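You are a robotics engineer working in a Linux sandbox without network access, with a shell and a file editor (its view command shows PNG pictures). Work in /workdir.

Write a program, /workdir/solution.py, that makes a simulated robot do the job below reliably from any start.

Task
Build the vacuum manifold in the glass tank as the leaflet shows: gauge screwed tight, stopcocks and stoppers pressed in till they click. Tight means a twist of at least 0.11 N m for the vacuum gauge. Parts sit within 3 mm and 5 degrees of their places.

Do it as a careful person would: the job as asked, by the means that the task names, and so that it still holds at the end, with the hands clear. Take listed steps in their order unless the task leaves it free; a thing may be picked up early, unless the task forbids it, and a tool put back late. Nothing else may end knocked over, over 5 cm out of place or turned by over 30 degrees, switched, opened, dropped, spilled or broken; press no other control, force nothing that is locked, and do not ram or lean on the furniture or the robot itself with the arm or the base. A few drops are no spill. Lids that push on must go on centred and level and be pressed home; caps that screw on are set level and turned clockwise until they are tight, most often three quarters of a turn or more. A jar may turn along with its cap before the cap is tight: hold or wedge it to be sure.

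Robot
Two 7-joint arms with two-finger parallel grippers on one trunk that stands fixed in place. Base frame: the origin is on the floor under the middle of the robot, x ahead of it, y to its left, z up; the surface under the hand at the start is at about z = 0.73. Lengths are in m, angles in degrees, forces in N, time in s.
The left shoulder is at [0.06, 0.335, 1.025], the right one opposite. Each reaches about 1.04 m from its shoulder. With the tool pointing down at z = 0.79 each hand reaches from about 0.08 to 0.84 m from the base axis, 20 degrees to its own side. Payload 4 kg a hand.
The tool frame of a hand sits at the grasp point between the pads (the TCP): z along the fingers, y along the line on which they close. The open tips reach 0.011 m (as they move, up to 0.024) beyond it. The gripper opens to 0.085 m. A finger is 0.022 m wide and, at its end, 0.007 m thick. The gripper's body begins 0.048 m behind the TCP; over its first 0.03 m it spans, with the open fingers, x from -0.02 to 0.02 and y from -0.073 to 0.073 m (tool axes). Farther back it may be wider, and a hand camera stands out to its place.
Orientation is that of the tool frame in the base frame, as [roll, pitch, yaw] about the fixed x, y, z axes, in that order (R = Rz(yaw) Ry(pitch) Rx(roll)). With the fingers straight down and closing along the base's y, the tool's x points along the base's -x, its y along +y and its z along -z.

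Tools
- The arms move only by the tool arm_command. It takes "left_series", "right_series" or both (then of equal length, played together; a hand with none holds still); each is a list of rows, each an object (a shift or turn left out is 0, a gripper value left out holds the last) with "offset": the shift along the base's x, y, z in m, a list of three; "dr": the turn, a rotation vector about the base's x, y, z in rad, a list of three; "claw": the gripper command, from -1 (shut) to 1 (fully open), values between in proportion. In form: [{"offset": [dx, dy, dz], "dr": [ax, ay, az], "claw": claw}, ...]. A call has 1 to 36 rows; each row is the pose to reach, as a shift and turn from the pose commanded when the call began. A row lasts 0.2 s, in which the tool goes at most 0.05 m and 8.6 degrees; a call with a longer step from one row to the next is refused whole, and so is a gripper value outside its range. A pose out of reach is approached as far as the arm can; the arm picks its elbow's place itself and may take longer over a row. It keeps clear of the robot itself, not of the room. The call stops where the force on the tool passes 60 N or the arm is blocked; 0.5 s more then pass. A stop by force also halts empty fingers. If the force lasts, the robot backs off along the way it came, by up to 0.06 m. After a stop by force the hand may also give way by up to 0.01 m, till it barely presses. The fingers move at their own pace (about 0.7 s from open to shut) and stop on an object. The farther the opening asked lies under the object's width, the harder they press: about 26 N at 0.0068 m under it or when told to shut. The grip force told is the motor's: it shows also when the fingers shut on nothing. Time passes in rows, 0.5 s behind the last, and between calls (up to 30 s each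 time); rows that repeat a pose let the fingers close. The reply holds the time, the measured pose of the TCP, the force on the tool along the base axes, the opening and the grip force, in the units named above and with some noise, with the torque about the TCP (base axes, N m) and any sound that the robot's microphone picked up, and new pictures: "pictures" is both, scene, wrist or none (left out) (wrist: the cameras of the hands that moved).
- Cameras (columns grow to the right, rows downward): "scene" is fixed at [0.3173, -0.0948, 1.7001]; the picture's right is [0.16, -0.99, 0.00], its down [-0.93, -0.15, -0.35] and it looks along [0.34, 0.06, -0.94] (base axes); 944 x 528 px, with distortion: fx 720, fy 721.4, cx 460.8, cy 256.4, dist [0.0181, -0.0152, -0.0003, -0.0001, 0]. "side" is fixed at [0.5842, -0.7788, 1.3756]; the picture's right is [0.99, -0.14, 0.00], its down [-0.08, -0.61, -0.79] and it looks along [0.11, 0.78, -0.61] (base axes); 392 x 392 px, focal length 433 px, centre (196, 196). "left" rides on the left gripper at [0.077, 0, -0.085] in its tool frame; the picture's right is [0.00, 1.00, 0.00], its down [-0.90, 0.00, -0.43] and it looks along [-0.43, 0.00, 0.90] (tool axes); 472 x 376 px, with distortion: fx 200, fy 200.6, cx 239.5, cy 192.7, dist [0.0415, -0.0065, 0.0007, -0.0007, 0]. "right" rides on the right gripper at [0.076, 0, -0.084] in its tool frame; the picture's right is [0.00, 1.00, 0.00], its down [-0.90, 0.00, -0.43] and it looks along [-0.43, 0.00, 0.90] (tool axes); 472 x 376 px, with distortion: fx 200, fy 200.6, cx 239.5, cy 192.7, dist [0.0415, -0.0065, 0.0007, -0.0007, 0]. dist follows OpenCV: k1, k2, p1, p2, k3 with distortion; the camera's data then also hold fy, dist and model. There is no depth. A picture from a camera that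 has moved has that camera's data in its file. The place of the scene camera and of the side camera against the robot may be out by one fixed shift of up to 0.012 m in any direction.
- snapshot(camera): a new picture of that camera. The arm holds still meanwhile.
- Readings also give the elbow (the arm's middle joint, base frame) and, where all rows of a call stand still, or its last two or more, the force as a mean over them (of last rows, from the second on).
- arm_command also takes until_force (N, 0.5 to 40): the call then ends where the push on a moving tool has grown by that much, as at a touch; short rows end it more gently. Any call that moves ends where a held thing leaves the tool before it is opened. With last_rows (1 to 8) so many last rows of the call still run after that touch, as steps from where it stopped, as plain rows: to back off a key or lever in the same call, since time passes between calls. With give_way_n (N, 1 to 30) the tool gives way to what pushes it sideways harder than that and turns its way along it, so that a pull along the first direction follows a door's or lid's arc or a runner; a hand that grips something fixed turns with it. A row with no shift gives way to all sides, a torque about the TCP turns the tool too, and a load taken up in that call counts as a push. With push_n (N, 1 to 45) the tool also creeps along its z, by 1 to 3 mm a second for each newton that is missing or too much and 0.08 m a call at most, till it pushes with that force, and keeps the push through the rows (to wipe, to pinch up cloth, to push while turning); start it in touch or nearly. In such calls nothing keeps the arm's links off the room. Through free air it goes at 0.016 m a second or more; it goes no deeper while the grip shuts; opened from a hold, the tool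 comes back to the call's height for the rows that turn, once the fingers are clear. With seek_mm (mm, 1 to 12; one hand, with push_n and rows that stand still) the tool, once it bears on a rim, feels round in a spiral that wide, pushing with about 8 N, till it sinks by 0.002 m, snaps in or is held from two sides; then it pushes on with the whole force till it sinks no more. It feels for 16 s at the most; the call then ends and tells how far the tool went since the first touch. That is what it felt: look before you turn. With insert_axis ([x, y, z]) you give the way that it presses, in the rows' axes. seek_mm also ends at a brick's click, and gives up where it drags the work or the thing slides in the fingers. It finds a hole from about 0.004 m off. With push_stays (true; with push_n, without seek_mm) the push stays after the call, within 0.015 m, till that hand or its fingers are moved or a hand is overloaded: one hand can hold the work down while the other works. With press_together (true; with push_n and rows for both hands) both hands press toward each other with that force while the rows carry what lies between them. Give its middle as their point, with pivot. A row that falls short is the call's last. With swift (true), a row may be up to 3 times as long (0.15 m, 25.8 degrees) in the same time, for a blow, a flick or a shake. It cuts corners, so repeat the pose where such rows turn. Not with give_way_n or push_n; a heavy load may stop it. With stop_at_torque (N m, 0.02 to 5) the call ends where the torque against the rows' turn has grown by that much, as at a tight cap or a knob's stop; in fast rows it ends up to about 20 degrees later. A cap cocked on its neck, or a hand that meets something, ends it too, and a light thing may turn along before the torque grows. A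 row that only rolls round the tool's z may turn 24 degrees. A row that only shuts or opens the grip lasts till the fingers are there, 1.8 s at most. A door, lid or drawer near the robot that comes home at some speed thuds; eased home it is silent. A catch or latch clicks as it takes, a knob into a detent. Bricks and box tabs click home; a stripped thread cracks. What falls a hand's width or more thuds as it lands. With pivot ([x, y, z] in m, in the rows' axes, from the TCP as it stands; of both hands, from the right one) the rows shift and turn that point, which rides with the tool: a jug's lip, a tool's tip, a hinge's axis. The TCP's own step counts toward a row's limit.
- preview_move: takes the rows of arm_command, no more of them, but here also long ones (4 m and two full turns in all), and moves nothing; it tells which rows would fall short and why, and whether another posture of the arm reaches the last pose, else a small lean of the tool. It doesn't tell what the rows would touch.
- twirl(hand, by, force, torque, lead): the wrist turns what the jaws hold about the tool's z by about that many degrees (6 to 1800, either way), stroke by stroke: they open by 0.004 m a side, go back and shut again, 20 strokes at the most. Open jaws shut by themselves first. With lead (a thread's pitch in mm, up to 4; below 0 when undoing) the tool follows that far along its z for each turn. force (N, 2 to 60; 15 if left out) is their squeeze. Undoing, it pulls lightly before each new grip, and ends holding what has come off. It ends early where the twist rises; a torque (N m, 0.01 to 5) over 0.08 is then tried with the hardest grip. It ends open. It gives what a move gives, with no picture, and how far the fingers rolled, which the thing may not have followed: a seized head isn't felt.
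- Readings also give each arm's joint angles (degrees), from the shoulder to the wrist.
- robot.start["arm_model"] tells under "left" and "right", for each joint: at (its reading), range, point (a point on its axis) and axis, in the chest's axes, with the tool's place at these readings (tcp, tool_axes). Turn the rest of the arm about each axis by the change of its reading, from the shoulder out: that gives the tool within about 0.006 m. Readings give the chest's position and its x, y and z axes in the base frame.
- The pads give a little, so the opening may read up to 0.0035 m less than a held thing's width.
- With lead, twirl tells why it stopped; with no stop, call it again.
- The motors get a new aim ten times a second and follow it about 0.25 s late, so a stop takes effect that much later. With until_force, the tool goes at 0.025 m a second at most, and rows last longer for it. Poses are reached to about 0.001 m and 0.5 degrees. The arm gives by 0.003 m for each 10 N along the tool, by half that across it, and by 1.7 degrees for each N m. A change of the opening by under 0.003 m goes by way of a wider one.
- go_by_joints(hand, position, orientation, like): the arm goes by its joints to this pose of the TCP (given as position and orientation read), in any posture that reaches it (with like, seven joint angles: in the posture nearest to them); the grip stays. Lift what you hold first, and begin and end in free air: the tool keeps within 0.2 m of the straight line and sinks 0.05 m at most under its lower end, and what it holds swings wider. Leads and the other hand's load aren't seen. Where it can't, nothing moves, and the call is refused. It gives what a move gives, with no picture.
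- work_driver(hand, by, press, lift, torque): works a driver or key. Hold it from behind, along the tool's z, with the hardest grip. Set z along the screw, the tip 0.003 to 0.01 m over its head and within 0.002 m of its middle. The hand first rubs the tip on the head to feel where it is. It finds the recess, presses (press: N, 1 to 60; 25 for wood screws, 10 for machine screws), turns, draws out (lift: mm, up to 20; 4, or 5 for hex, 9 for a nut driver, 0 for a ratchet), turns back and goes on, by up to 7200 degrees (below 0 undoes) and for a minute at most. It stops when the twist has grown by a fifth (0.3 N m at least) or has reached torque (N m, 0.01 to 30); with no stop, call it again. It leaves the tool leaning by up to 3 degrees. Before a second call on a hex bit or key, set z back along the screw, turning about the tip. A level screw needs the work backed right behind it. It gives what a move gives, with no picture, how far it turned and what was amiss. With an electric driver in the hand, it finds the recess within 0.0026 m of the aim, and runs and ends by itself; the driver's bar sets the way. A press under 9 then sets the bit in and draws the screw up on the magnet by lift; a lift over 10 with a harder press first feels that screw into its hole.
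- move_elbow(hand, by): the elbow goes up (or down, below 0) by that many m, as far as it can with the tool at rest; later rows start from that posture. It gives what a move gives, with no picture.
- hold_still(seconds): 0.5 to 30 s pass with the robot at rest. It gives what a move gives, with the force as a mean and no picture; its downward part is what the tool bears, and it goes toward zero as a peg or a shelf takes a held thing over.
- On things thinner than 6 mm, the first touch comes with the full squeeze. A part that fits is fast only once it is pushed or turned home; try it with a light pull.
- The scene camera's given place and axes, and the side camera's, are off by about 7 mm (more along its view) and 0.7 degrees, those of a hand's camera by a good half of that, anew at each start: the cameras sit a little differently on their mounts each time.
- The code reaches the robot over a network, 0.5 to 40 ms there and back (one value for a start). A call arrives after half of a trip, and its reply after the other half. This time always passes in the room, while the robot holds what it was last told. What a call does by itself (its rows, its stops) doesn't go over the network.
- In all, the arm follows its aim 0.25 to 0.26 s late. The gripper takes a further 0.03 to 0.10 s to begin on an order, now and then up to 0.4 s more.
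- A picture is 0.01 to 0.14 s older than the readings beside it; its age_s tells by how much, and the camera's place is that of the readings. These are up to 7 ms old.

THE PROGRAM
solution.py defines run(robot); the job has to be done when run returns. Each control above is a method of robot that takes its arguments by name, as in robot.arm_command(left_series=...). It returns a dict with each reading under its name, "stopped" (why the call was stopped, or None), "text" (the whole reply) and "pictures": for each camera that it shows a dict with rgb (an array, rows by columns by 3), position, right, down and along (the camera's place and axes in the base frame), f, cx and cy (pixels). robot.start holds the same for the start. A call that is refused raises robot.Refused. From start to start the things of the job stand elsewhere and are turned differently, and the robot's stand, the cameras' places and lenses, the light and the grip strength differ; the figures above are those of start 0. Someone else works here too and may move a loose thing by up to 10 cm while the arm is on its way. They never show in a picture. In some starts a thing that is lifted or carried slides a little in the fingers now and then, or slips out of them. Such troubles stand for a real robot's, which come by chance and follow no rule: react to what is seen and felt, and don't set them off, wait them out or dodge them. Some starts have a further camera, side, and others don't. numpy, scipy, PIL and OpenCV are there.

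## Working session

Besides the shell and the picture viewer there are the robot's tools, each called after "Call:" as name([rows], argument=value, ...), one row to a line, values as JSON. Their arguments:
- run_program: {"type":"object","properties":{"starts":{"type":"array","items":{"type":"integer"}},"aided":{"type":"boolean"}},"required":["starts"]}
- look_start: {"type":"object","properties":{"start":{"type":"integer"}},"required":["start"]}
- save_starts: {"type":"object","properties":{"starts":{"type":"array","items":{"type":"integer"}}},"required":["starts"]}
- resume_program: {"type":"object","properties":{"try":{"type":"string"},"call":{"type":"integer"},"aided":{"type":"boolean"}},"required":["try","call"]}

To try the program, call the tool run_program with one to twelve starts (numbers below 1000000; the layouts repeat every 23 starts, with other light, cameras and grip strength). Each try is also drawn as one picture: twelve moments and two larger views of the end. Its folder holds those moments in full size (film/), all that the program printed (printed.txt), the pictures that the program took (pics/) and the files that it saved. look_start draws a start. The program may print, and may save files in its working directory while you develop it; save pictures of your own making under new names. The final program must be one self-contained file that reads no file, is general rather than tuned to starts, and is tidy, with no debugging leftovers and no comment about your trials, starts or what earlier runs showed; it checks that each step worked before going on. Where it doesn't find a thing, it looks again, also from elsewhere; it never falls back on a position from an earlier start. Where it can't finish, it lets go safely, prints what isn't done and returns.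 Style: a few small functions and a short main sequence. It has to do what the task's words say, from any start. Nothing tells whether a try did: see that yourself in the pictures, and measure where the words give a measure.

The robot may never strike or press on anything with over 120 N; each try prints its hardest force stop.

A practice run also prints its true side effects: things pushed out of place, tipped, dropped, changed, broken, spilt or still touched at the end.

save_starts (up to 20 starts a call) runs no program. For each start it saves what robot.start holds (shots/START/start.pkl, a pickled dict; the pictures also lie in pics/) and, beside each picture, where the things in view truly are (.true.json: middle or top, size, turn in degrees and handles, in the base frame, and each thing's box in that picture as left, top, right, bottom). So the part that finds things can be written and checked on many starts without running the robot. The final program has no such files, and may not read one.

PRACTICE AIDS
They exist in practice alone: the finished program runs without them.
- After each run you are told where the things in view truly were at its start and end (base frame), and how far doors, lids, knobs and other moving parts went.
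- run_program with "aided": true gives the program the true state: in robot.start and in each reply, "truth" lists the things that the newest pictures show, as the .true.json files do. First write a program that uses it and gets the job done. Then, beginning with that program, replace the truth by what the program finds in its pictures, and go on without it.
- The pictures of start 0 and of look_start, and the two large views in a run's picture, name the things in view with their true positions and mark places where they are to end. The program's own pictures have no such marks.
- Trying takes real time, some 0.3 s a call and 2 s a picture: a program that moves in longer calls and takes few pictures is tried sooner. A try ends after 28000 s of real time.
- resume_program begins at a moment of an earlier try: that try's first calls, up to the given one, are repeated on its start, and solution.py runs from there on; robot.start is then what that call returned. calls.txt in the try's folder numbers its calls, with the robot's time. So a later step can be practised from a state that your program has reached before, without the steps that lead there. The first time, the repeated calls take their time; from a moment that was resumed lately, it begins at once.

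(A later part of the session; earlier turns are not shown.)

```bash
cd /workdir; cat src/i_act.py
```

```text
# ---------------------------------------------------------------- picking and placing

DOWNWARD, WARY = {'insert_axis': [0, 0, -1]}, {'until_force': 7}
PRESS = {'rack': 3, 'gasket': 5, 'cover': 8, 'gauge': 4}
LEEWAY = {'gasket': 0.5, 'cover': 1.2, 'gauge': 5, 'tube': 5, 'rack': 3, 'cartridge': 3.5}
CLICKS = ('stopcock', 'stopper')
EDGING = [(-2.5, -1.5, 2.5, 3, 6), (-2.5, -1.5, -3, 3, 6), (1.5, -1.5, -3, 3, 6), (1.5, -1.5, -3, 0, 6),
          (1.5, 1.5, -3, 0, 6), (1.5, 1.5, -3.5, 0, 0), (0.5, 0.5, -5, 0, 0)]
CROSS = np.array([0 * X, X, -X, 0 * X, Y, -Y, 0 * X])
DAB, TIGHT = np.array([3, -4]), 0.22


def hover(bench, arm, focus, where, height, opening=None):
    """Come down to this height over where(), a pose that follows the thing in focus, and look at it."""
    def tips():
        return apply(where(), Z * 20)

    tall = max([OVERHEAD] + [t.skin[:, 2].max() for t in bench.others(arm.load)[1:]
                             if norm((t.middle - tips())[:2]) < 120 + t.shape.radius])
    safe = tall + 12 - apply(where(), arm.outline())[:, 2].min()
    bench.travel(arm, arm.shaft(where(), 0, max(safe, height))[-1], opening)
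    bench.check(arm, tips(), focus)
    if safe > height + 15:
        arm.go(arm.shaft(where(), safe, height), 20, **(WARY if arm.load else {}))
        bench.check(arm, tips(), focus)


def grip(move, thing):
    """Shut the fingers on the thing, which thereby comes to their middle and squares up with them."""
    arm = move.arm
    arm.grip(0)
    if not GRIPS[thing.kind].width - 3.5 < arm.opening < move.width + 2:
        let_go(arm, move.opening, 30)
        raise Trouble(f'the fingers did not shut on the {thing.kind} as they should', thing)
    shift, turning = gap(frame(), inv(thing.pose @ move.grasp) @ arm.pose)
    arm.load, arm.hold = thing, inv(move.grasp @ frame(shift * [1, 0, 1], turn(turning * Y)))


def let_go(arm, opening, rise):
    """Open the fingers, less far if they meet something, and draw the hand up."""
    arm.load = None
    arm.grip(opening)
    if arm.opening < opening - 1.5:
        arm.grip(arm.opening - 2)
    arm.rise(rise)


def take(bench, thing, move):
    """Come down on the thing and grip it."""
    arm, planned = move.arm, thing.pose
    clear = thing.skin[:, 2].max() - apply(thing.pose @ move.grasp, hand_shape(round(move.opening)).skin)[:, 2].min()
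    hover(bench, arm, thing, lambda: thing.pose @ move.grasp, clear + 15, move.opening)
    if norm(gap(planned, thing.pose)[0]) > 5 or norm(gap(planned, thing.pose)[1]) > 20:
        raise Trouble(f'the {thing.kind} stands a little otherwise than planned for')
    tool = thing.pose @ move.grasp
    arm.go(arm.shaft(tool, arm.pose[2, 3] - tool[2, 3], clear + 3), 12)
    arm.settle(shifted(tool, Z * (clear + 3)), 1)
    if arm.follow([tool], 4, until_force=4) and arm.pose[2, 3] > tool[2, 3] + 2:
        arm.rise(clear + 10)
        raise Trouble(f'the fingers met something on their way to the {thing.kind}', thing)
    arm.settle(tool)
    grip(move, thing)


def sound_out(arm, seat, spin):
    """Touch the cover beside the seat with the load's foot, which tells how far the load has slid in the fingers."""
    tool = seat.goal @ frame([0, 9, seat.depth - 0.5]) @ spin @ inv(arm.hold)
    arm.go([shifted(tool, Z * 7)], 8, **WARY)
    if arm.follow([shifted(tool, -Z * 4)], 1, until_force=2.5):
        log('   sounded', round((arm.pose - tool)[2, 3], 1))
        arm.hold = shifted(arm.hold, arm.pose[2, :3] * (tool - arm.pose)[2, 3])
    arm.rise(4)


def dab_in(arm, seat, spin):
    """Get the foot of a small part into the seat: bring it down lightly where the hole is likeliest, till it sinks."""
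    spots = lattice(spread(-3, 3, 0.25), spread(-3, 3, 0.25), [0])
    odds = np.exp(-1.5 * norm(spots))
    for attempt in range(12):
        above, below = seat.goal @ frame(spots[np.argmax(odds)] + np.outer(seat.depth + DAB, Z)) @ spin @ inv(arm.hold)
        arm.go([above], 8, **({} if attempt else WARY))
        arm.settle(above, 0.5)
        arm.follow([below], 1, until_force=2.5)
        foot = local(seat.goal, arm.load.pose[:3, 3]) - Z * seat.depth
        log('   dab', attempt, foot, gap(seat.goal @ spin, arm.load.pose)[1])
        if foot[2] < -2:
            return True
        odds *= 1 - (0.8 if foot[2] > -1 else 0.3) * np.exp(-(norm((spots - foot)[:, :2]) / 0.9) ** 2)
    return False


def edge_in(arm, seat, spin):
    """Get the foot of a long part into the seat, one end first and then one side; else the other way round."""
    skin = arm.load.shape.skin
    corner = skin[skin[:, 2] < 0.1].max(0)
    way = np.array([frame(corner + [x, y, seat.depth + z], turn([-roll, pitch, 0])) @ frame(-corner)
                    for x, y, z, pitch, roll in EDGING])
    for flip in frame(), frame(axes=turn(Z * 180)):
        first, *rest = seat.goal @ flip @ way @ flip @ spin @ inv(arm.hold)
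        arm.go([first], 8, **WARY)
        arm.settle(first, 1)
        arm.follow(rest, 1, until_force=15)
        log('   edge', local(seat.goal, arm.load.pose[:3, 3]) - Z * seat.depth, gap(seat.goal @ spin, arm.load.pose)[1])
        if local(seat.goal, arm.load.pose[:3, 3])[2] < seat.depth - 2:
            return True
    return False


def press(arm, force):
    arm.command([arm.pose] * 6, push_n=force, give_way_n=1, **DOWNWARD)


def press_to_click(arm, clicks):
    """Press till so many things in all have clicked in; on a cartridge only lightly, or its stopcock pops out."""
    for force in (4, 7, 12) if arm.load.kind == 'stopcock' else (3,):
        if arm.clicks < clicks:
            press(arm, force)


def lower(arm, seat, spin):
    """Lower the load into the seat and press it home. Returns how much is left to go."""
    tool, clicks = seat.goal @ spin @ inv(arm.hold), arm.clicks + (seat.final and seat.kind in CLICKS)

    def left():
        return arm.pose[2, 3] - tool[2, 3]

    if not seat.depth:
        arm.settle(shifted(tool, Z * 2.5))
    if not seat.depth or (dab_in if arm.load.shape.small else edge_in)(arm, seat, spin):
        line = shifted(arm.pose, -Z * left()) if arm.load.shape.small else tool
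        for _ in range(5):
            before = left()
            for height, step in (seat.drop + 4, 5), (seat.drop or -2, 1.2):
                if left() > height + step:
                    arm.follow([shifted(line, Z * height)], step, until_force=2.5 if arm.load.shape.small else 4)
            if seat.final and seat.kind in PRESS:
                press(arm, PRESS[seat.kind])
            if left() < seat.drop + 2 or left() > before - 2:
                break
        press_to_click(arm, clicks)
    for reach in (2, 3.5) * (seat.final and seat.kind in ('gasket', 'cover')):
        if left() > 0.7:
            arm.command(paced(shifted(arm.pose, CROSS @ seat.goal[:3, :3].T * reach), reach / 3), push_n=3, **DOWNWARD)
            press(arm, PRESS[seat.kind])
    return left() - seat.drop


def best_outlook(arm, pose, base):
    """The shift of the hand that lets its camera see most of the base, past the load."""
    shifts = np.concatenate([heading(np.arange(0, 360, 30)) * far for far in (60, 100)])
    points = apply(base.pose, base.shape.edges[:, 0])

    def seen(tool):
        camera = tool @ arm.camera.on_hand
        clear = ~hidden(camera[:3, 3], points, [Thing(arm.load.kind, tool @ arm.hold)])
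        return np.mean(arm.camera.sees(arm.camera.pixels(points, camera)) * clear) - ramp(arm.strain(tool), 0.7, 1)

    return max(shifts, key=lambda shift: seen(shifted(pose, shift)) - norm(shift) / 500)


def place(bench, move):
    """Put the load in the move's seat and let go of it."""
    arm, seat, thing, base = move.arm, move.seat, move.arm.load, move.seat.footing

    def tool():
        return seat.goal @ move.spin @ inv(arm.hold)

    aside = best_outlook(arm, shifted(tool(), Z * (seat.depth + 30)), base) if base and not thing.shape.small else 0 * Z
    hover(bench, arm, base, lambda: shifted(tool(), aside), seat.depth + 30)
    arm.go([shifted(tool(), Z * max(arm.pose[2, 3] - tool()[2, 3], seat.depth + 10)), shifted(tool(), Z * (seat.depth + 6))], 15, **WARY)
    if seat.final and seat.kind == 'gauge':
        sound_out(arm, seat, move.spin)
    log('   aim', thing.kind, seat.goal[:3, 3], arm.clicks)
    clicks, left = arm.clicks, lower(arm, seat, move.spin)
    log('   left', round(left, 1), 'off', (arm.pose - tool())[:2, 3], arm.clicks)
    if arm.clicks <= clicks and left > (LEEWAY.get(family(thing.kind), 2) if seat.depth else 8):
        arm.rise(seat.depth + 10 - min(left, seat.depth), 4)
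        raise Trouble(f'the {thing.kind} did not go in')
    thing.pose = shifted(seat.goal @ move.spin, (arm.pose - tool())[:3, 3] * [1, 1, 0] * (not base))
    if seat.final:
        seat.thing, thing.seat, thing.pose = thing, seat, seat.goal
    let_go(arm, move.release, seat.drop + 45)


def reseat(bench, move, clicks):
    """Grip a fitted part again, turn it to where it belongs and press till all that popped out has clicked in."""
    arm, part = move.arm, move.seat.thing
    take(bench, part, move._replace(grasp=move.spin @ move.grasp, opening=move.release))
    if part.kind == 'stopcock':
        arm.follow([turned(arm.pose, gap(part.pose, move.seat.goal)[1], part.pose[:3, 3])], push_n=3, **DOWNWARD)
    if arm.clicks < clicks:
        arm.follow([shifted(arm.pose, -Z * 2)], 1, until_force=2)
    press_to_click(arm, clicks)
    part.pose = move.seat.goal
    let_go(arm, move.release, 45)


def strokes(bench, gauge):
    """The arm and the poses of its hand, round the gauge clockwise, that make the longest stroke."""
    relief, best = Relief(bench.others(gauge), bench.wall), (0, None, None)
    for arm, lean in itertools.product(bench.arms, (0, 8, -8, 16, -16, 25, -25)):
        tool = frame(Z * 35, turn(Y * lean) @ DOWN) @ frame(Z * (7 - fingertip(38)))
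        poses = frame(gauge.pose[:3, 3], turn(np.outer(np.arange(0, -720, -7.5), Z))) @ tool
        free = (arm.strain(shifted(poses, Z * 10)) < 0.8) & (relief.crowding(apply(poses, hand_shape(54).skin)) < 2)
        runs, count = ndimage.label(free)
        for run in (poses[runs == i + 1] for i in range(count)):
            best = max(best, (len(run) - abs(lean) / 2 - 4 * arm.parked, arm, run), key=lambda option: option[0])
    return best[1:]


def creep(arm, poses, axis):
    """Turn on in small steps; returns whether the twist about the upright axis came up to TIGHT."""
    def twist():
        return arm.torque[2] + np.cross(arm.pose[:3, 3] - axis, arm.force)[2] / 1000

    rest = twist()
    for pose in paced(poses, 10, 4):
        arm.command([frame([*pose[:2, 3], arm.pose[2, 3]], pose[:3, :3])] * 3, push_n=5, **DOWNWARD)
        log('   twist', round(twist() - rest, 2))
        if twist() - rest > TIGHT:
            return True
    return False


def screw_in(bench, gauge):
    """Turn the gauge clockwise in strokes till the twist rises, and then slowly till it is tight."""
    arm, poses = strokes(bench, gauge)
    log('   stroke', arm.hand, len(poses), tilt(poses[0]))
    around, snug = inv(gauge.pose) @ poses, False
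    hover(bench, arm, gauge.base, lambda: gauge.pose @ around[0], 30, 54)
    poses = gauge.pose @ around
    for _ in range(30):
        arm.go([poses[0]], 8)
        arm.settle(poses[0])
        arm.grip(0)
        if abs(arm.opening - GRIPS['gauge'].width) > 3:
            let_go(arm, 54, 40)
            raise Trouble('the fingers did not shut on the gauge as they should', bench.the('tank'))
        if snug and creep(arm, poses[:8], gauge.middle):
            return let_go(arm, 54, 40)
        snug = not snug and arm.follow(shifted(poses, Z * (arm.pose - poses[0])[2, 3]), push_n=5, stop_at_torque=0.15, **DOWNWARD)
        arm.grip(54)
        arm.go(poses[np.argmin(norm(gap(poses, arm.pose)[1]))::-1])
    raise Trouble('the gauge did not get tight')
```

```bash
cd /workdir; cat src/j_job.py
```

```text
# ---------------------------------------------------------------- the job

def leaflet_seats(tank):
    """The seats of all parts, in the leaflet's order."""
    rack = Seat('rack', tank, frame(Z * 12), 84)
    tubes = [Seat('tube', rack, frame((x, 0, 4)), 42, 11) for x in sorted(PORTS, key=abs, reverse=True)]
    gasket = Seat('gasket', tank, frame(Z * 90), 6, 1.2)
    cover = Seat('cover', gasket, frame(Z * 6), 5)
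    stopcocks = [Seat('stopcock', cover, frame((x, 0, 9)), 9) for x in PORTS]
    cartridges = [Seat(colour, cover, frame((x, 0, 32)), 10) for colour, x in zip(CARTRIDGES, PORTS)]
    stoppers = [Seat('stopper', below, frame(Z * 63), 7) for below in cartridges]
    return [rack, *tubes, gasket, cover, Seat('gauge', cover, frame(Z * 10), 8), *stopcocks, *cartridges, *stoppers]


def feasible(bench, thing, move):
    arm, start = move.arm, thing.pose @ move.grasp
    end, relief = shifted(move.seat.goal, Z * move.seat.drop) @ move.spin @ move.grasp, bench.relief(arm)
    bench.park(*[other for other in bench.arms if other is not arm])
    return arm.manages(np.r_[arm.route(start, relief), arm.route(end, relief, start)])


def best_move(bench, things, seat, later=(), direct=True):
    """One of the things and the first move that takes it toward the seat, or to a rest if direct is false."""
    planners = [Planner(bench, thing, later) for thing in things]
    for detours in (0, 1, 2, 3)[not direct:1 + 3 * things[0].shape.small]:
        options = [(planner.thing, move) for planner in planners for move in
                   itertools.islice(planner.moves(seat, detours, direct) if detours < 3 else planner.pinches(), 5)]
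        for thing, move in sorted(options, key=lambda option: option[1].cost):
            if (move.cost < 12 + 12 * detours or detours > 1 or not thing.shape.small) and feasible(bench, thing, move):
                log('MOVE', thing.kind, thing.middle, round(tilt(thing.pose)), move.arm.hand + 'PINCH%d' % move.width * (detours == 3), round(move.cost, 1), 'lean', round(180 - tilt(move.grasp)), 'open', move.opening, move.release, 'to', 'seat' if move.seat is seat else (move.seat.base and move.seat.base.kind, move.seat.goal[:3, 3], round(tilt(move.seat.goal))))
                return thing, move
    return things[0], None


def verify(bench, seats, views):
    """See that the parts are in these seats, and return them as seen. One that is not there is loose again."""
    def amiss(seat):
        return not (seen[seat].score > 0.35 and norm(gap(seat.goal, seen[seat].pose)[0]) < 3)

    seen = {seat: bench.refit(seat.thing, views) for seat in seats}
    for seat in seats:
        if amiss(seat) or not seen[seat].exact:
            shape = seat.thing.shape
            points = shape.skin[shape.colours == 'red'][::2] * [1, 1.1, 1] if seat.kind == 'stopcock' else shape.edges[::6, 0] + Z
            views = bench.look_over(apply(seat.goal, points), 1.5, 170, views=views)
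            seen[seat] = bench.refit(seat.thing, views)
        log('   placed', seat.kind, round(seen[seat].score, 2), seen[seat].exact, *gap(seat.goal, seen[seat].pose), tdiff(seen[seat]))
    lost = [seat for seat in seats if amiss(seat) and seen[seat].score < 0.45]
    parts = [seat.thing for seat in lost]
    for seat in lost:
        seat.thing.seat = seat.thing = None
    if lost:
        raise Trouble(f'the {lost[0].kind} is not in its seat', *parts)
    return list(seen.values())


def make_sure(bench, move, clicks):
    """See that the part just fitted sits right and that nothing has popped out; else press or turn it again."""
    for _ in range(5):
        seen, = verify(bench, [move.seat], [move.arm.view()])
        askew = seen.kind == 'stopcock' and seen.exact and norm(gap(seen.pose, move.seat.goal)[1]) > 2.5
        if not askew and move.arm.clicks >= clicks:
            return
        move.seat.thing.pose = seen.pose
        reseat(bench, move, clicks)
    print(f'Not done: a {seen.kind} is not squarely clicked in.')


def carry(bench, thing, move):
    """Take the thing to the move's seat; if it will not go in, put it back."""
    arm, seat = move.arm, move.seat
    take(bench, thing, move)
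    origin, clicks = Seat(thing.kind, None, thing.pose, sunk(thing, bench.things), final=False), arm.clicks
    arm.rise(origin.depth + 20)
    for attempt in range(4):
        try:
            place(bench, move)
            break
        except Trouble as trouble:
            log('TROUBLE', trouble)
            if not arm.load:
                raise
            bench.look_for(trouble.doubted or [bench.the('tank') if seat.final else seat.footing] * (attempt == 1))
    else:
        place(bench, move._replace(seat=origin, spin=frame(), release=move.opening))
        raise Trouble(f'the {thing.kind} did not go in', thing)
    bench.confirmed.clear()
    if seat.final and seat.kind != 'tube':
        make_sure(bench, move, clicks + (seat.kind in CLICKS))
    elif not seat.final and (tilt(seat.goal) > 1 or not bench.refit(thing, [arm.view()]).score > 0.5):
        bench.inspect(thing)


def set_aside(bench, thing, seats):
    """Move a small part to where it is in nobody's way and can be fetched in its turn."""
    seat = next(seat for seat in seats if seat.kind == thing.kind and not seat.thing)
    later = [Thing(s.kind, s.goal) for s in seats[:seats.index(seat)] if not s.thing]
    _, move = best_move(bench, [thing], seat, later, False) if thing in bench.things else (thing, None)
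    if not move:
        raise Trouble(f'there is no way to move the {thing.kind} aside', thing)
    carry(bench, thing, move)


def hemmed_in(bench, thing, seats):
    """Whether the part will be much harder to grip in its turn, with the manifold half built, than it is now."""
    last = max(i for i, seat in enumerate(seats) if seat.kind == thing.kind)
    earlier = [Thing(seat.kind, seat.goal) for seat in seats[:last]]
    gone = {t.kind for t in earlier} - {thing.kind}
    planner = Planner(bench, thing)
    then = Relief([t for t in planner.others if t.kind not in gone] + earlier, bench.wall)
    return np.min(planner.own + planner.table(thing.pose, then)) > np.clip(planner.pickups.min() + 2, 5.5, 20)


def overhanging(bench, thing):
    """The small parts that reach over a large one."""
    inner = apply(thing.pose, thing.shape.skin - thing.shape.normals * 1.5)
    return [other for other in bench.loose() if other is not thing and other.shape.small and not thing.shape.small
            and norm(other.middle - thing.middle) < 130 and Relief([other], 0).depth(inner, 0) > 0]


def neighbours(bench, thing):
    """The small parts round a thing, the nearest first."""
    away = {other: KDTree(thing.skin).query(other.middle)[0] for other in bench.loose()
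            if other is not thing and other.shape.small and other.kind != 'tube'}
    return sorted((other for other in away if away[other] < 70), key=away.get)


def advance(bench, seat, seats):
    """Make one move toward filling the seat."""
    things = [thing for thing in bench.loose() if thing.kind == seat.kind]
    if not things:
        raise Trouble(f'no {seat.kind} was found')
    obstacles = overhanging(bench, things[0])
    thing, move = (things[0], None) if obstacles else best_move(bench, things, seat)
    if move:
        return carry(bench, thing, move)
    for other in obstacles or neighbours(bench, thing):
        return set_aside(bench, other, seats)
    raise Trouble(f'there is no way to take the {seat.kind} to its place', thing)


def fill(bench, seat, seats):
    for _ in range(8):
        if not seat.thing:
            advance(bench, seat, seats)
    if not seat.thing:
        raise Trouble(f'the {seat.kind} did not reach its place')
    if seat.kind == 'gauge' and not seat.done:
        screw_in(bench, seat.thing)
    seat.done = True


def persist(bench, step, *arguments, tries=6):
    """Try a step till it works, looking after each trouble for what may have moved."""
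    trouble = None
    for _ in range(tries):
        try:
            if trouble:
                bench.look_for(trouble.doubted)
            return step(bench, *arguments)
        except Trouble as error:
            trouble = error
            log('TROUBLE', trouble)
            free_hands(bench)
    raise trouble


def free_hands(bench):
    """Set down gently whatever a hand still holds."""
    for arm in bench.arms:
        if arm.load:
            with contextlib.suppress(Trouble):
                bench.travel(arm, shifted(arm.pose, next(Planner(bench, arm.load).free_spots(1), arm.load.middle) - arm.load.middle + Z * 120))
                arm.follow([shifted(arm.pose, -Z * 125)], 4, until_force=3)
                let_go(arm, min(arm.opening + 15, 85), 60)


def clear_the_way(bench, seats):
    """Set aside the small parts that the growing manifold would hem in."""
    for thing in bench.loose():
        if thing.shape.small and thing.kind != 'tube' and hemmed_in(bench, thing, seats):
            with contextlib.suppress(Trouble):
                persist(bench, set_aside, thing, seats, tries=3)


def assemble(bench, seats):
    """Fill the seats in their order, and then look over the finished manifold."""
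    for seat in seats:
        if not (seat.thing and seat.done):
            persist(bench, fill, seat, seats)
    tops = [seat for seat in seats if seat.kind == 'stopper']
    verify(bench, tops, bench.look_over(np.concatenate([seat.thing.skin[::9] + Z for seat in tops]), 1, 200))


def run(robot):
    bench, seats = Bench(robot), []
    try:
        persist(bench, Bench.survey, tries=2)
        if not bench.the('tank'):
            raise Trouble('the tank was not found')
        seats = leaflet_seats(bench.the('tank'))
        clear_the_way(bench, seats)
        persist(bench, assemble, seats, tries=2)
    except (Trouble, robot.Refused) as trouble:
        free_hands(bench)
        print(f'Not finished: {trouble}. Not done:', ', '.join(s.kind for s in seats if not (s.thing and s.done)) or 'all')
    for arm in bench.arms:
        bench.park(arm)
```

```bash
cd /workdir; cat src/h_plan.py
```

```text
# ---------------------------------------------------------------- choosing a grasp

Grip = namedtuple('Grip', 'width low high alike')
GRIPS = {'rack': Grip(14, 46, 81, 180), 'gasket': Grip(60, 6, 11, 180), 'cover': Grip(60, 5, 18, 180),
         'tube': Grip(16, 40, 75, 15), 'gauge': Grip(37.7, 23, 40, 15), 'stopcock': Grip(14.5, 9, 33, 360),
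         'stopper': Grip(17.8, 7, 19, 15), **dict.fromkeys(CARTRIDGES, Grip(19.4, 61.5, 70, 15))}
LEANS = np.array([0, 8, 16, 25, 35, 45, 55, 70, 90, 110, 125, 135])
SPARE, NARROW = np.array([22, 11, 5]), np.array([0, 0.6, 1.6])
Move = namedtuple('Move', 'cost arm grasp width opening seat spin release')


class Seat:
    """A place for a part on a base: a thing, another seat or None for the table. The part sinks into it by
    depth, the last of which it may drop. A seat that is not final is only a rest on the way."""

    def __init__(self, kind, base, offset, depth=0, drop=0, final=True):
        self.kind, self.base, self.offset, self.depth, self.drop, self.final = kind, base, offset, depth, drop, final
        self.thing, self.done = None, False

    @property
    def footing(self):
        return getattr(self.base, 'thing', self.base)

    @property
    def goal(self):
        return (self.footing.pose if self.footing else self.base.goal if self.base else frame()) @ self.offset


def sunk(thing, things):
    """How far a part has to rise to be clear of the hole that it may stand in."""
    return max(support(thing.middle + Z * 100, [t for t in things if t is not thing]) - thing.skin[:, 2].min(), 0)


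@functools.cache
def grasps(kind):
    """Poses of the tool in the part's frame, by turn about its axis and by style, and what speaks against each."""
    width, low, high, _ = GRIPS[kind]
    long = width > 50
    styles = lattice(np.unique([LEANS, -LEANS]), (2, 4, 7, 11), (-50, -25, 0, 25, 50) if long else (-9, -5, 0, 5, 9))
    lean, depth, aside = styles[np.abs(styles[:, 0]) < 30 if long else (styles[:, 2] == 0) | (np.abs(styles[:, 0]) > 30)].T
    height = np.where(np.abs(lean) > 90, min(low + 6, (low + high) / 2), max(high - 6, (low + high) / 2))
    tools = (frame(np.outer(aside * long, X) + np.outer(height, Z), turn(np.outer(lean, Y)) @ DOWN)
             @ frame(np.outer(aside * (not long), X) + np.outer(depth - fingertip(width), Z)))
    line = local(tools, np.outer(spread(low, high, 0.5), Z)) + (X * long * aside[:, None])[:, None] @ tools[:, :3, :3]
    touch = np.sum((np.abs(line[..., 0]) < 11) & (line[..., 2] < fingertip(width)), 1) / 2
    costs = 2.5 * ramp(touch, min(high - low, 12), 4) + NEVER * (touch < 4) + (11 - depth) / 8 + np.abs(aside) / 12
    tools = frame(axes=turn(np.outer(range(0, 360, 180 if long else 15), Z)))[:, None] @ tools
    costs = costs + 3 * (kind == 'stopcock') * ramp(tools[..., 1, 0], -0.75, 0.7)
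    shape = SHAPES[kind]
    body, lever = local(tools, shape.skin[shape.skin[:, 2] > low - 12][::3]), local(tools, shape.skin[shape.colours == 'red'])
    clash = [distance_to(solid, skin).min(-1, initial=NEVER) < room for skin, spare, room in ((body, 3, 0.7), (lever, 0, 2))
             for solid in hand_shape(round(width + spare)).solids[:7]]
    return tools, costs + NEVER * np.any(clash, 0)


class Planner:
    """Weighs the ways to take a part to a seat, also by way of places where it is set down and gripped anew."""

    def __init__(self, bench, thing, later=()):
        self.bench, self.thing, self.kind, self.width = bench, thing, thing.kind, GRIPS[thing.kind].width
        self.others = bench.others(thing)
        self.now, self.then = Relief(self.others, bench.wall), Relief([*self.others, *later], bench.wall)
        self.beside = Relief(self.others[:1], bench.beside)
        self.tools, self.own = grasps(self.kind)
        self.pickups = self.own + self.table(thing.pose, self.now, sunk(thing, self.others))

    def crowding(self, tools, relief, width):
        """For each of SPARE, what speaks against these poses of the hand, opened by so much more than the width."""
        skins = [apply(np.float32(tools), np.float32(hand_shape(min(round(width + spare), 85)).skin)) for spare in (0, *SPARE)]
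        shut, *opened = map(relief.crowding, skins)
        return np.maximum(shut, opened).T + NARROW + 3 * (self.beside.depth(skins[0], 0) > 0)[:, None]

    def opening(self, tool, relief, width):
        return min(width + SPARE[np.argmin(self.crowding(tool[None], relief, width))], 85)

    def effort(self, tools, lift=0):
        """By arm, how hard it is to reach these poses and to rise from them."""
        strain = np.array([np.maximum(arm.strain(tools), arm.strain(shifted(tools, Z * (lift + 25))))
                           for arm in self.bench.arms])
        lean = 180 - tilt(tools)
        return lean / 12 + strain + NEVER * ((strain >= 1) | (lean > 58))

    def table(self, pose, relief, lift=0):
        """By arm, turn and style: what speaks against that grasp on the part in this pose."""
        tools = pose @ self.tools
        effort, costs = self.effort(tools, lift), np.full(tools.shape[:2], float(NEVER))
        open_ = self.own.min(0) + effort.min(0) < NEVER
        costs[open_] = self.crowding(tools[open_], relief, self.width).min(1) if open_.any() else NEVER
        return costs + effort

    def arrivals(self, seat, relief, alike):
        """The tables for a seat, with the part turned about its axis by each multiple of an angle."""
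        table = self.table(shifted(seat.goal, Z * seat.drop), relief, seat.depth - seat.drop)
        return [(np.roll(table, -angle * table.shape[1] // 360, 1), seat, angle) for angle in range(0, 360, alike)]

    def free_spots(self, count):
        """The places on the table, near the robot, that are farthest from everything."""
        leaflet = self.others[0]
        spots = apply(table_frame(leaflet), lattice(spread(-290, 290, 8), spread(-335, -40, 8), [0]))
        points = np.concatenate([thing.skin[::3] for thing in self.bench.things])
        room = KDTree(points[:, :2]).query(spots[:, :2])[0]
        for _ in range(count):
            best = np.argmax(np.minimum(room, 80) - norm(spots - [520, 0, TABLE]) / 20)
            if room[best] > self.thing.shape.radius + 6:
                yield spots[best]
            room = np.minimum(room, norm(spots - spots[best]) / 2)

    def upright_rests(self):
        for stand in self.others:
            for pose in homes(stand, self.kind, 1.5):
                seat = Seat(self.kind, stand, pose, stand.shape.height - pose[2, 3], final=False)
                if not any(t.shape.small and norm((t.middle - seat.goal[:3, 3])[:2]) < 32 for t in self.others):
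                    yield seat, 1
        for spot in self.free_spots(3):
            yield Seat(self.kind, None, frame(spot), final=False), 0 if self.kind == 'stopper' else 6

    def lying_rests(self):
        """A part that comes from upside down may have to be let go a little over the table."""
        heights = (0, 10) if tilt(self.thing.pose) > 135 else (0,)
        for spot, angle, height in itertools.product(self.free_spots(2), range(0, 360, 45), heights):
            pose = set_down(self.kind, turn(Z * angle) @ turn(X * 90) @ turn(Z * 180))
            pose = shifted(pose, spot - apply(pose, self.thing.shape.middle) * [1, 1, 0] + Z * height)
            yield Seat(self.kind, None, pose, final=False), height

    def moves(self, seat, detours, direct=True):
        """The first moves of the ways to the seat with up to so many rests, the best first."""
        if self.pickups.min() >= NEVER:
            return
        options = self.arrivals(seat, self.then, GRIPS[self.kind].alike)
        final = len(options)
        for rests in (self.upright_rests, self.lying_rests)[:detours]:
            onward = self.own + np.min([table for table, *_ in options], 0)
            for rest, extra in rests():
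                for table, _, angle in self.arrivals(rest, self.then, 15):
                    if tilt(rest.goal) < 1 or GRIPS[self.kind].alike == 15 or not 110 < angle < 250:
                        options.append((table + np.min(table + onward) + 3 + extra, rest, angle))
        options = options[0 if direct else final:]
        onward = np.array([table for table, *_ in options] or [self.own[None] + NEVER])
        totals = self.pickups + onward.min(0)
        while totals.min() < NEVER:
            best = arm, *grasp = np.unravel_index(np.argmin(totals), totals.shape)
            _, seat, angle = options[np.argmin(onward[(slice(None), *best)])]
            tool, spin = self.tools[tuple(grasp)], frame(axes=turn(Z * angle))
            opening = self.opening(self.thing.pose @ tool, self.now, self.width)
            release = self.opening(shifted(seat.goal, Z * seat.drop) @ spin @ tool, self.then, self.width)
            yield Move(totals[best], self.bench.arms[arm], tool, self.width, opening, seat, spin, release)
            totals[arm][norm(self.tools[..., :3, 2] - tool[:3, 2]) + norm(self.tools[..., :3, 1] - tool[:3, 1]) < 0.3] = NEVER

    def pinches(self):
        """Moves that take the part as it lies, by any grasp that holds it, to a free place; the best first."""
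        if self.pickups.min() < 5:
            return
        thing, leans = self.thing, np.r_[[(0, 0)], lattice((12, 24, 36, 48, 56), range(0, 360, 20))]
        spin, lean = lattice(range(0, 360, 15), range(len(leans))).T
        axes = attitude(spin, heading(leans[lean, 1]) * leans[lean, :1])
        tools = frame(thing.middle, axes[np.abs(axes[:, 2, 1]) < 0.3])
        tools = tools[self.effort(tools).min(0) < NEVER][:, None] @ frame(lattice((-12, -6, 0, 6, 12), [0], spread(-22, -10, 1.5)))
        tools, widths, costs = pinched(thing, tools.reshape(-1, 4, 4))
        costs, openings = costs + self.effort(tools, sunk(thing, self.others)), widths + 0
        itself = Relief([thing], 0)
        for width in np.unique(widths):
            some, spares = widths == width, np.minimum(width + SPARE, 85)
            crowding = self.crowding(tools[some], self.now, width) + NEVER * np.transpose(
                [itself.depth(apply(tools[some], hand_shape(opening).skin), 0) > 0 for opening in spares])
            costs[:, some], openings[some] = costs[:, some] + crowding.min(1), spares[crowding.argmin(1)]
        lying = shifted(thing.pose, -thing.middle * [1, 1, 0] - Z * thing.skin[:, 2].min())
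        rests = np.array([frame(spot, turn(Z * angle)) @ lying for spot in self.free_spots(2) for angle in range(0, 360, 30)])
        for arm, i in sorted(np.argwhere(costs < NEVER), key=lambda at: costs[tuple(at)]) if len(rests) else ():
            grasp = inv(thing.pose) @ tools[i]
            there = self.effort(rests @ grasp)[arm] + self.crowding(rests @ grasp, self.now, widths[i])[:, 0]
            if there.min() < NEVER:
                rest = Seat(self.kind, None, rests[np.argmin(there)], final=False)
                yield Move(costs[arm, i], self.bench.arms[arm], grasp, widths[i], openings[i], rest, frame(), min(widths[i] + 22, 85))


def pinched(thing, tools):
    """Of these poses of the hand, centred on the part, those whose pads would meet it at two points across from
    each other; with the width there, and what speaks against each."""
    skin = local(np.float32(tools), np.float32(thing.skin[::2]))
    inside = np.minimum(11 - np.abs(skin[..., 0]), fingertip(GRIPS[thing.kind].width) - skin[..., 2])
    contacts, margins = [], []
    for side in (-1, 1):
        out = np.where(inside > 0, side * skin[..., 1], -NEVER)
        touching = out > out.max(1, keepdims=True) - 0.4
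        contacts.append(np.sum(skin * touching[..., None], 1) / touching.sum(1, keepdims=True))
        margins.append(np.max(inside * touching, 1))
    span, margin = contacts[1] - contacts[0], np.minimum(*margins)
    width, slant = np.int_(np.rint(np.clip(span[:, 1], 0, 85))), norm(unit(span)[:, ::2])
    good = (margin > 1.2) & (slant < 0.3) & (width > GRIPS[thing.kind].width - 4) & (width < 78)
    tools = tools @ frame((contacts[0] + contacts[1]) / 2 * Y + np.outer(fingertip(GRIPS[thing.kind].width) - fingertip(width), Z))
    return tools[good], width[good], (8 * slant + 4 * ramp(margin, 5, 1) + 8 * np.abs(tools[:, 2, 1]))[good]
```

```bash
cd /workdir; cat src/a_head.py; cat dev/debug.py dev/m2.py dev/build.sh dev/res.sh dev/ed.py dev/sum.sh dev/lg.sh
```

```text
"""Build the vacuum manifold. Lengths are in mm, angles in degrees, poses are 4 x 4 matrices."""
import contextlib
import copy
import functools
import itertools
import re
from collections import Counter, namedtuple

import cv2
import numpy as np
from numpy.linalg import inv
from scipy import ndimage
from scipy.optimize import least_squares
from scipy.spatial import KDTree
from scipy.spatial.transform import Rotation, Slerp

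X, Y, Z = np.eye(3)
HANDS = {'left': 1, 'right': -1}


# ---------------------------------------------------------------- geometry

def norm(v):
    return np.linalg.norm(v, axis=-1)


def unit(v):
    return np.asarray(v, float) / np.maximum(norm(v), 1e-9)[..., None]


def turn(vector):
    return Rotation.from_rotvec(vector, degrees=True).as_matrix()


def turn_of(matrix):
    return Rotation.from_matrix(matrix).as_rotvec(degrees=True)


def frame(place=(0, 0, 0), axes=np.eye(3)):
    pose = np.zeros((*np.broadcast_shapes(np.shape(place)[:-1], np.shape(axes)[:-2]), 4, 4))
    pose[..., :3, :3], pose[..., :3, 3], pose[..., 3, 3] = axes, place, 1
    return pose


def shifted(pose, by):
    return frame(by) @ pose


def turned(pose, vector, about):
    return frame(about, turn(vector)) @ shifted(pose, -np.asarray(about))


def apply(pose, points):
    place = pose[..., None, :3, 3] if np.ndim(points) > 1 else pose[..., :3, 3]
    return points @ np.swapaxes(pose[..., :3, :3], -1, -2) + place


def local(pose, points):
    return apply(inv(pose), points)


def tilt(pose):
    return np.degrees(np.arccos(np.clip(pose[..., 2, 2], -1, 1)))


def gap(a, b):
    """The shift and the turn that lead from pose a to pose b."""
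    return b[..., :3, 3] - a[..., :3, 3], turn_of(b[..., :3, :3] @ np.swapaxes(a[..., :3, :3], -1, -2))


def ramp(value, low, high):
    return np.clip((value - low) / (high - low), 0, 1)


def bearing(v):
    return np.degrees(np.arctan2(v[..., 1], v[..., 0]))


def heading(degrees):
    a = np.radians(degrees)
    return np.stack([np.cos(a), np.sin(a), 0 * a], -1)


def spread(low, high, step):
    return np.linspace(low, high, int(np.ceil(abs(high - low) / step)) + 1)


def lattice(*ranges):
    return np.stack(np.meshgrid(*ranges, indexing='ij'), -1).reshape(-1, len(ranges))


# ---- development only
import pickle, time, builtins, traceback, io
np.set_printoptions(precision=1, suppress=True, linewidth=200)
_log = open('log.txt', 'w'); _shots = []; _calls = [0]; _t0 = time.time(); _now = [0]; _truth = []; _arms = []
def log(*a): builtins.print(f'[{_calls[0]} {_now[0]:.0f}]', *a, file=_log, flush=True)
_NAME = {'manifold tank': 'tank', 'collecting rack': 'rack', 'tank gasket': 'gasket', 'manifold cover': 'cover', 'collecting tube': 'tube', 'vacuum gauge': 'gauge', 'stopcock': 'stopcock', 'cartridge stopper': 'stopper'}
def tdiff(thing):
    """truth minus estimate"""
    same = [t for t in _truth if _NAME.get(t['name'], t['name'].split()[0]) == thing.kind]
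    mid = apply(thing.pose, thing.shape.middle - Y * 2.7 * (thing.kind == 'stopcock'))
    if not same: return ''
    t = min(same, key=lambda t: norm(np.array(t['centre']) * 1000 - mid)); d = np.array(t['centre']) * 1000 - mid
    per = {'stopcock': 360, 'tank': 360}.get(thing.kind, 0 if thing.shape.small else 180)
    if norm(d) > 30: return 'T?'
    return f"T{d} tilt {t['tilt']}" + (f" dyaw {(t['yaw'] - bearing(thing.pose[:3, 0]) + per / 2) % per - per / 2:.1f}" if per else '')
class Spy:
    def __init__(s, robot): s.r = robot; s.start = robot.start; s.Refused = robot.Refused; s.last = dict(robot.start)
    def __getattr__(s, name):
        if name.startswith('__'): raise AttributeError(name)
        def call(**kw):
            try: r = getattr(s.r, name)(**kw)
            except s.Refused as e: log('REFUSED', name, e); raise
            s.last.update(r); _calls[0] += 1; _now[0] = r.get('time_s', _now[0])
            ex = [l for l in r['text'].split('\n') if l and not any(l.startswith(k) for k in ('left_', 'right_', 'time_s', 'chest', 'left joints', 'right joints'))]
            if name == 'snapshot':
                h = kw['camera']; p = dict(r['pictures'][h]); p['rgb'] = cv2.imencode('.png', p['rgb'])[1]; _truth[:] = r.get('truth') or []
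                _shots.append(dict(p, held=[(a.load.kind, a.hold) for a in _arms if a.hand == h and a.load][-1:], cam=h, call=_calls[0], state={k: v for k, v in s.last.items() if k not in ('pictures', 'text', 'arm_model')})); log('  snap', len(_shots) - 1, h)
            elif name == 'preview_move':
                if 'every row is in reach' not in r['text']: log('  preview', ' '.join(ex)[:300])
            else:
                h = kw.get('hand') or ('left' if 'left_series' in kw else 'right' if 'right_series' in kw else s.__dict__.get('h', 'left')); rows = kw.get(h + '_series', []); s.h = h
                log('  ', h[0], name[:3], len(rows), *[f'{k}={v}' for k, v in kw.items() if 'series' not in k and k not in ('insert_axis', 'position', 'orientation', 'like', 'hand')], 'p', np.array(r[h + '_position']) * 1000, 'w', round(r[h + '_grip_width'] * 1000, 1),
                    'F', r[h + '_ft_force'], 'Mz', r[h + '_wrist_torque'][2], *(['q', np.int_(r[h + '_joint angles']), 'el', round(r[h + '_elbow'][2], 2)] if len(rows) > 8 else []), *[e[:60] if e.startswith('stopped in') and 'changed by' in e else e[:250] for e in ex])
            return r
        return call
_pic = Arm.picture
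def _picture(a): _arms[:] = [a]; return _pic(a)
Arm.picture = _picture
def save(extra=None): pickle.dump((_shots, extra), open('shots.pkl', 'wb'))
class _P(pickle.Pickler):
    def persistent_id(s, o):
        if isinstance(o, type) and globals().get(o.__name__) is o and o.__module__ == Thing.__module__: return ('class', o.__name__)
        if isinstance(o, Spy): return ('robot', 0)
        if o is LEAFLET: return ('class', 'LEAFLET')
        if isinstance(o, Shape): return ('shape', next(k for k in SHAPES if SHAPES[k] is o))
def dump(obj, name):
    import gzip
    with gzip.open(name, 'wb', 1) as f: _P(f).dump(obj)
def undump(name, robot):
    import gzip
    class U(pickle.Unpickler):
        def persistent_load(s, p): return globals()[p[1]] if p[0] == 'class' else robot if p[0] == 'robot' else SHAPES[p[1]]
    return U(gzip.open(name)).load()
def checkpoint(bench, seats):
    b = copy.copy(bench); b.wall = b.beside = None; b.arms = [copy.copy(a) for a in bench.arms]
    for a in b.arms:
        a.camera = copy.copy(a.camera); a.camera.rgb = a.camera.smooth = a.camera.classes = None
    dump((b, seats, _calls[0]), f'ck_{_calls[0]}.gz'); log('CHECKPOINT', _calls[0])
def restore(name, robot):
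    b, seats, _calls[0] = undump(name, robot); b.wall, b.beside = surroundings(b.things[0]); return b, seats
RESUME = None
_fill, _run = fill, run
def fill(bench, seat, seats):
    if not seat.thing: checkpoint(bench, seats)
    _fill(bench, seat, seats)
def patch(b, seats):
    for a in b.arms: a.__dict__.setdefault('clicks', 0)
    for t in b.things: t.__dict__.setdefault('exact', True)
    for s in seats: s.__dict__.setdefault('done', bool(s.thing))
def run(robot):
    spy = Spy(robot)
    try:
        if RESUME:
            b, seats = restore(RESUME, spy); patch(b, seats)
            if 'before' in globals(): before(b, seats)
            persist(b, assemble, seats, tries=2)
            for a in b.arms: b.park(a)
        else: _run(spy)
    except Exception: log(traceback.format_exc()); print('EXC', traceback.format_exc()[-200:])
    log('END'); print('real', round(time.time() - _t0)); save()
#!/bin/bash
cd /workdir; cat src/[a-y]_*.py dev/debug.py dev/$1.py > solution.py; python3 -m py_compile solution.py && wc -l solution.py
#!/bin/bash
# res.sh RUN CALL: build for resuming
d=/workdir/runs/$1; [ -d $d ] || d=$(ls -d /workdir/runs/$1* | head -1)
cd /workdir; bash dev/build.sh ${3:-m2}; sed -i "s#^RESUME = None#RESUME = '$d/ck_$2.gz'#" solution.py; grep "^RESUME" solution.py
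def sub(p,a,b):
    p='/workdir/src/'+p; s=open(p).read(); assert s.count(a)==1,(p,s.count(a),a); open(p,'w').write(s.replace(a,b))
def between(p,a,b,new):
    p='/workdir/src/'+p; s=open(p).read(); assert s.count(a)==1,(p,s.count(a),a); i=s.index(a); j=s.index(b,i) if b else len(s); open(p,'w').write(s[:i]+new+s[j:])
#!/bin/bash
# sum.sh RUN [pattern]
d=/workdir/runs/$1; [ -d $d ] || d=$(ls -d /workdir/runs/$1* | head -1)
grep -E "${2:-TROUBLE|placed|left [-0-9]|Trace|MOVE|twist|heard: [^s]|Trouble|found|END}" $d/log.txt | sed 's/\[ */[/g; s/  */ /g; s/ q .*el [0-9.]*//; s/ tilt 0//' | cut -c1-${W:-130}
#!/bin/bash
# lg.sh RUN FROMCALL TOCALL [drop pattern]
d=/workdir/runs/$1; [ -d $d ] || d=$(ls -d /workdir/runs/$1* | head -1)
awk -v a=$2 -v b=$3 '{n=substr($1,2)+0} n>=a && n<=b' $d/log.txt | grep -Ev "${4:-^$}" | sed 's/\[ */[/g; s/  */ /g; s/ q .*el [0-9.]*//; s/ tilt 0//' | cut -c1-${W:-150}
```

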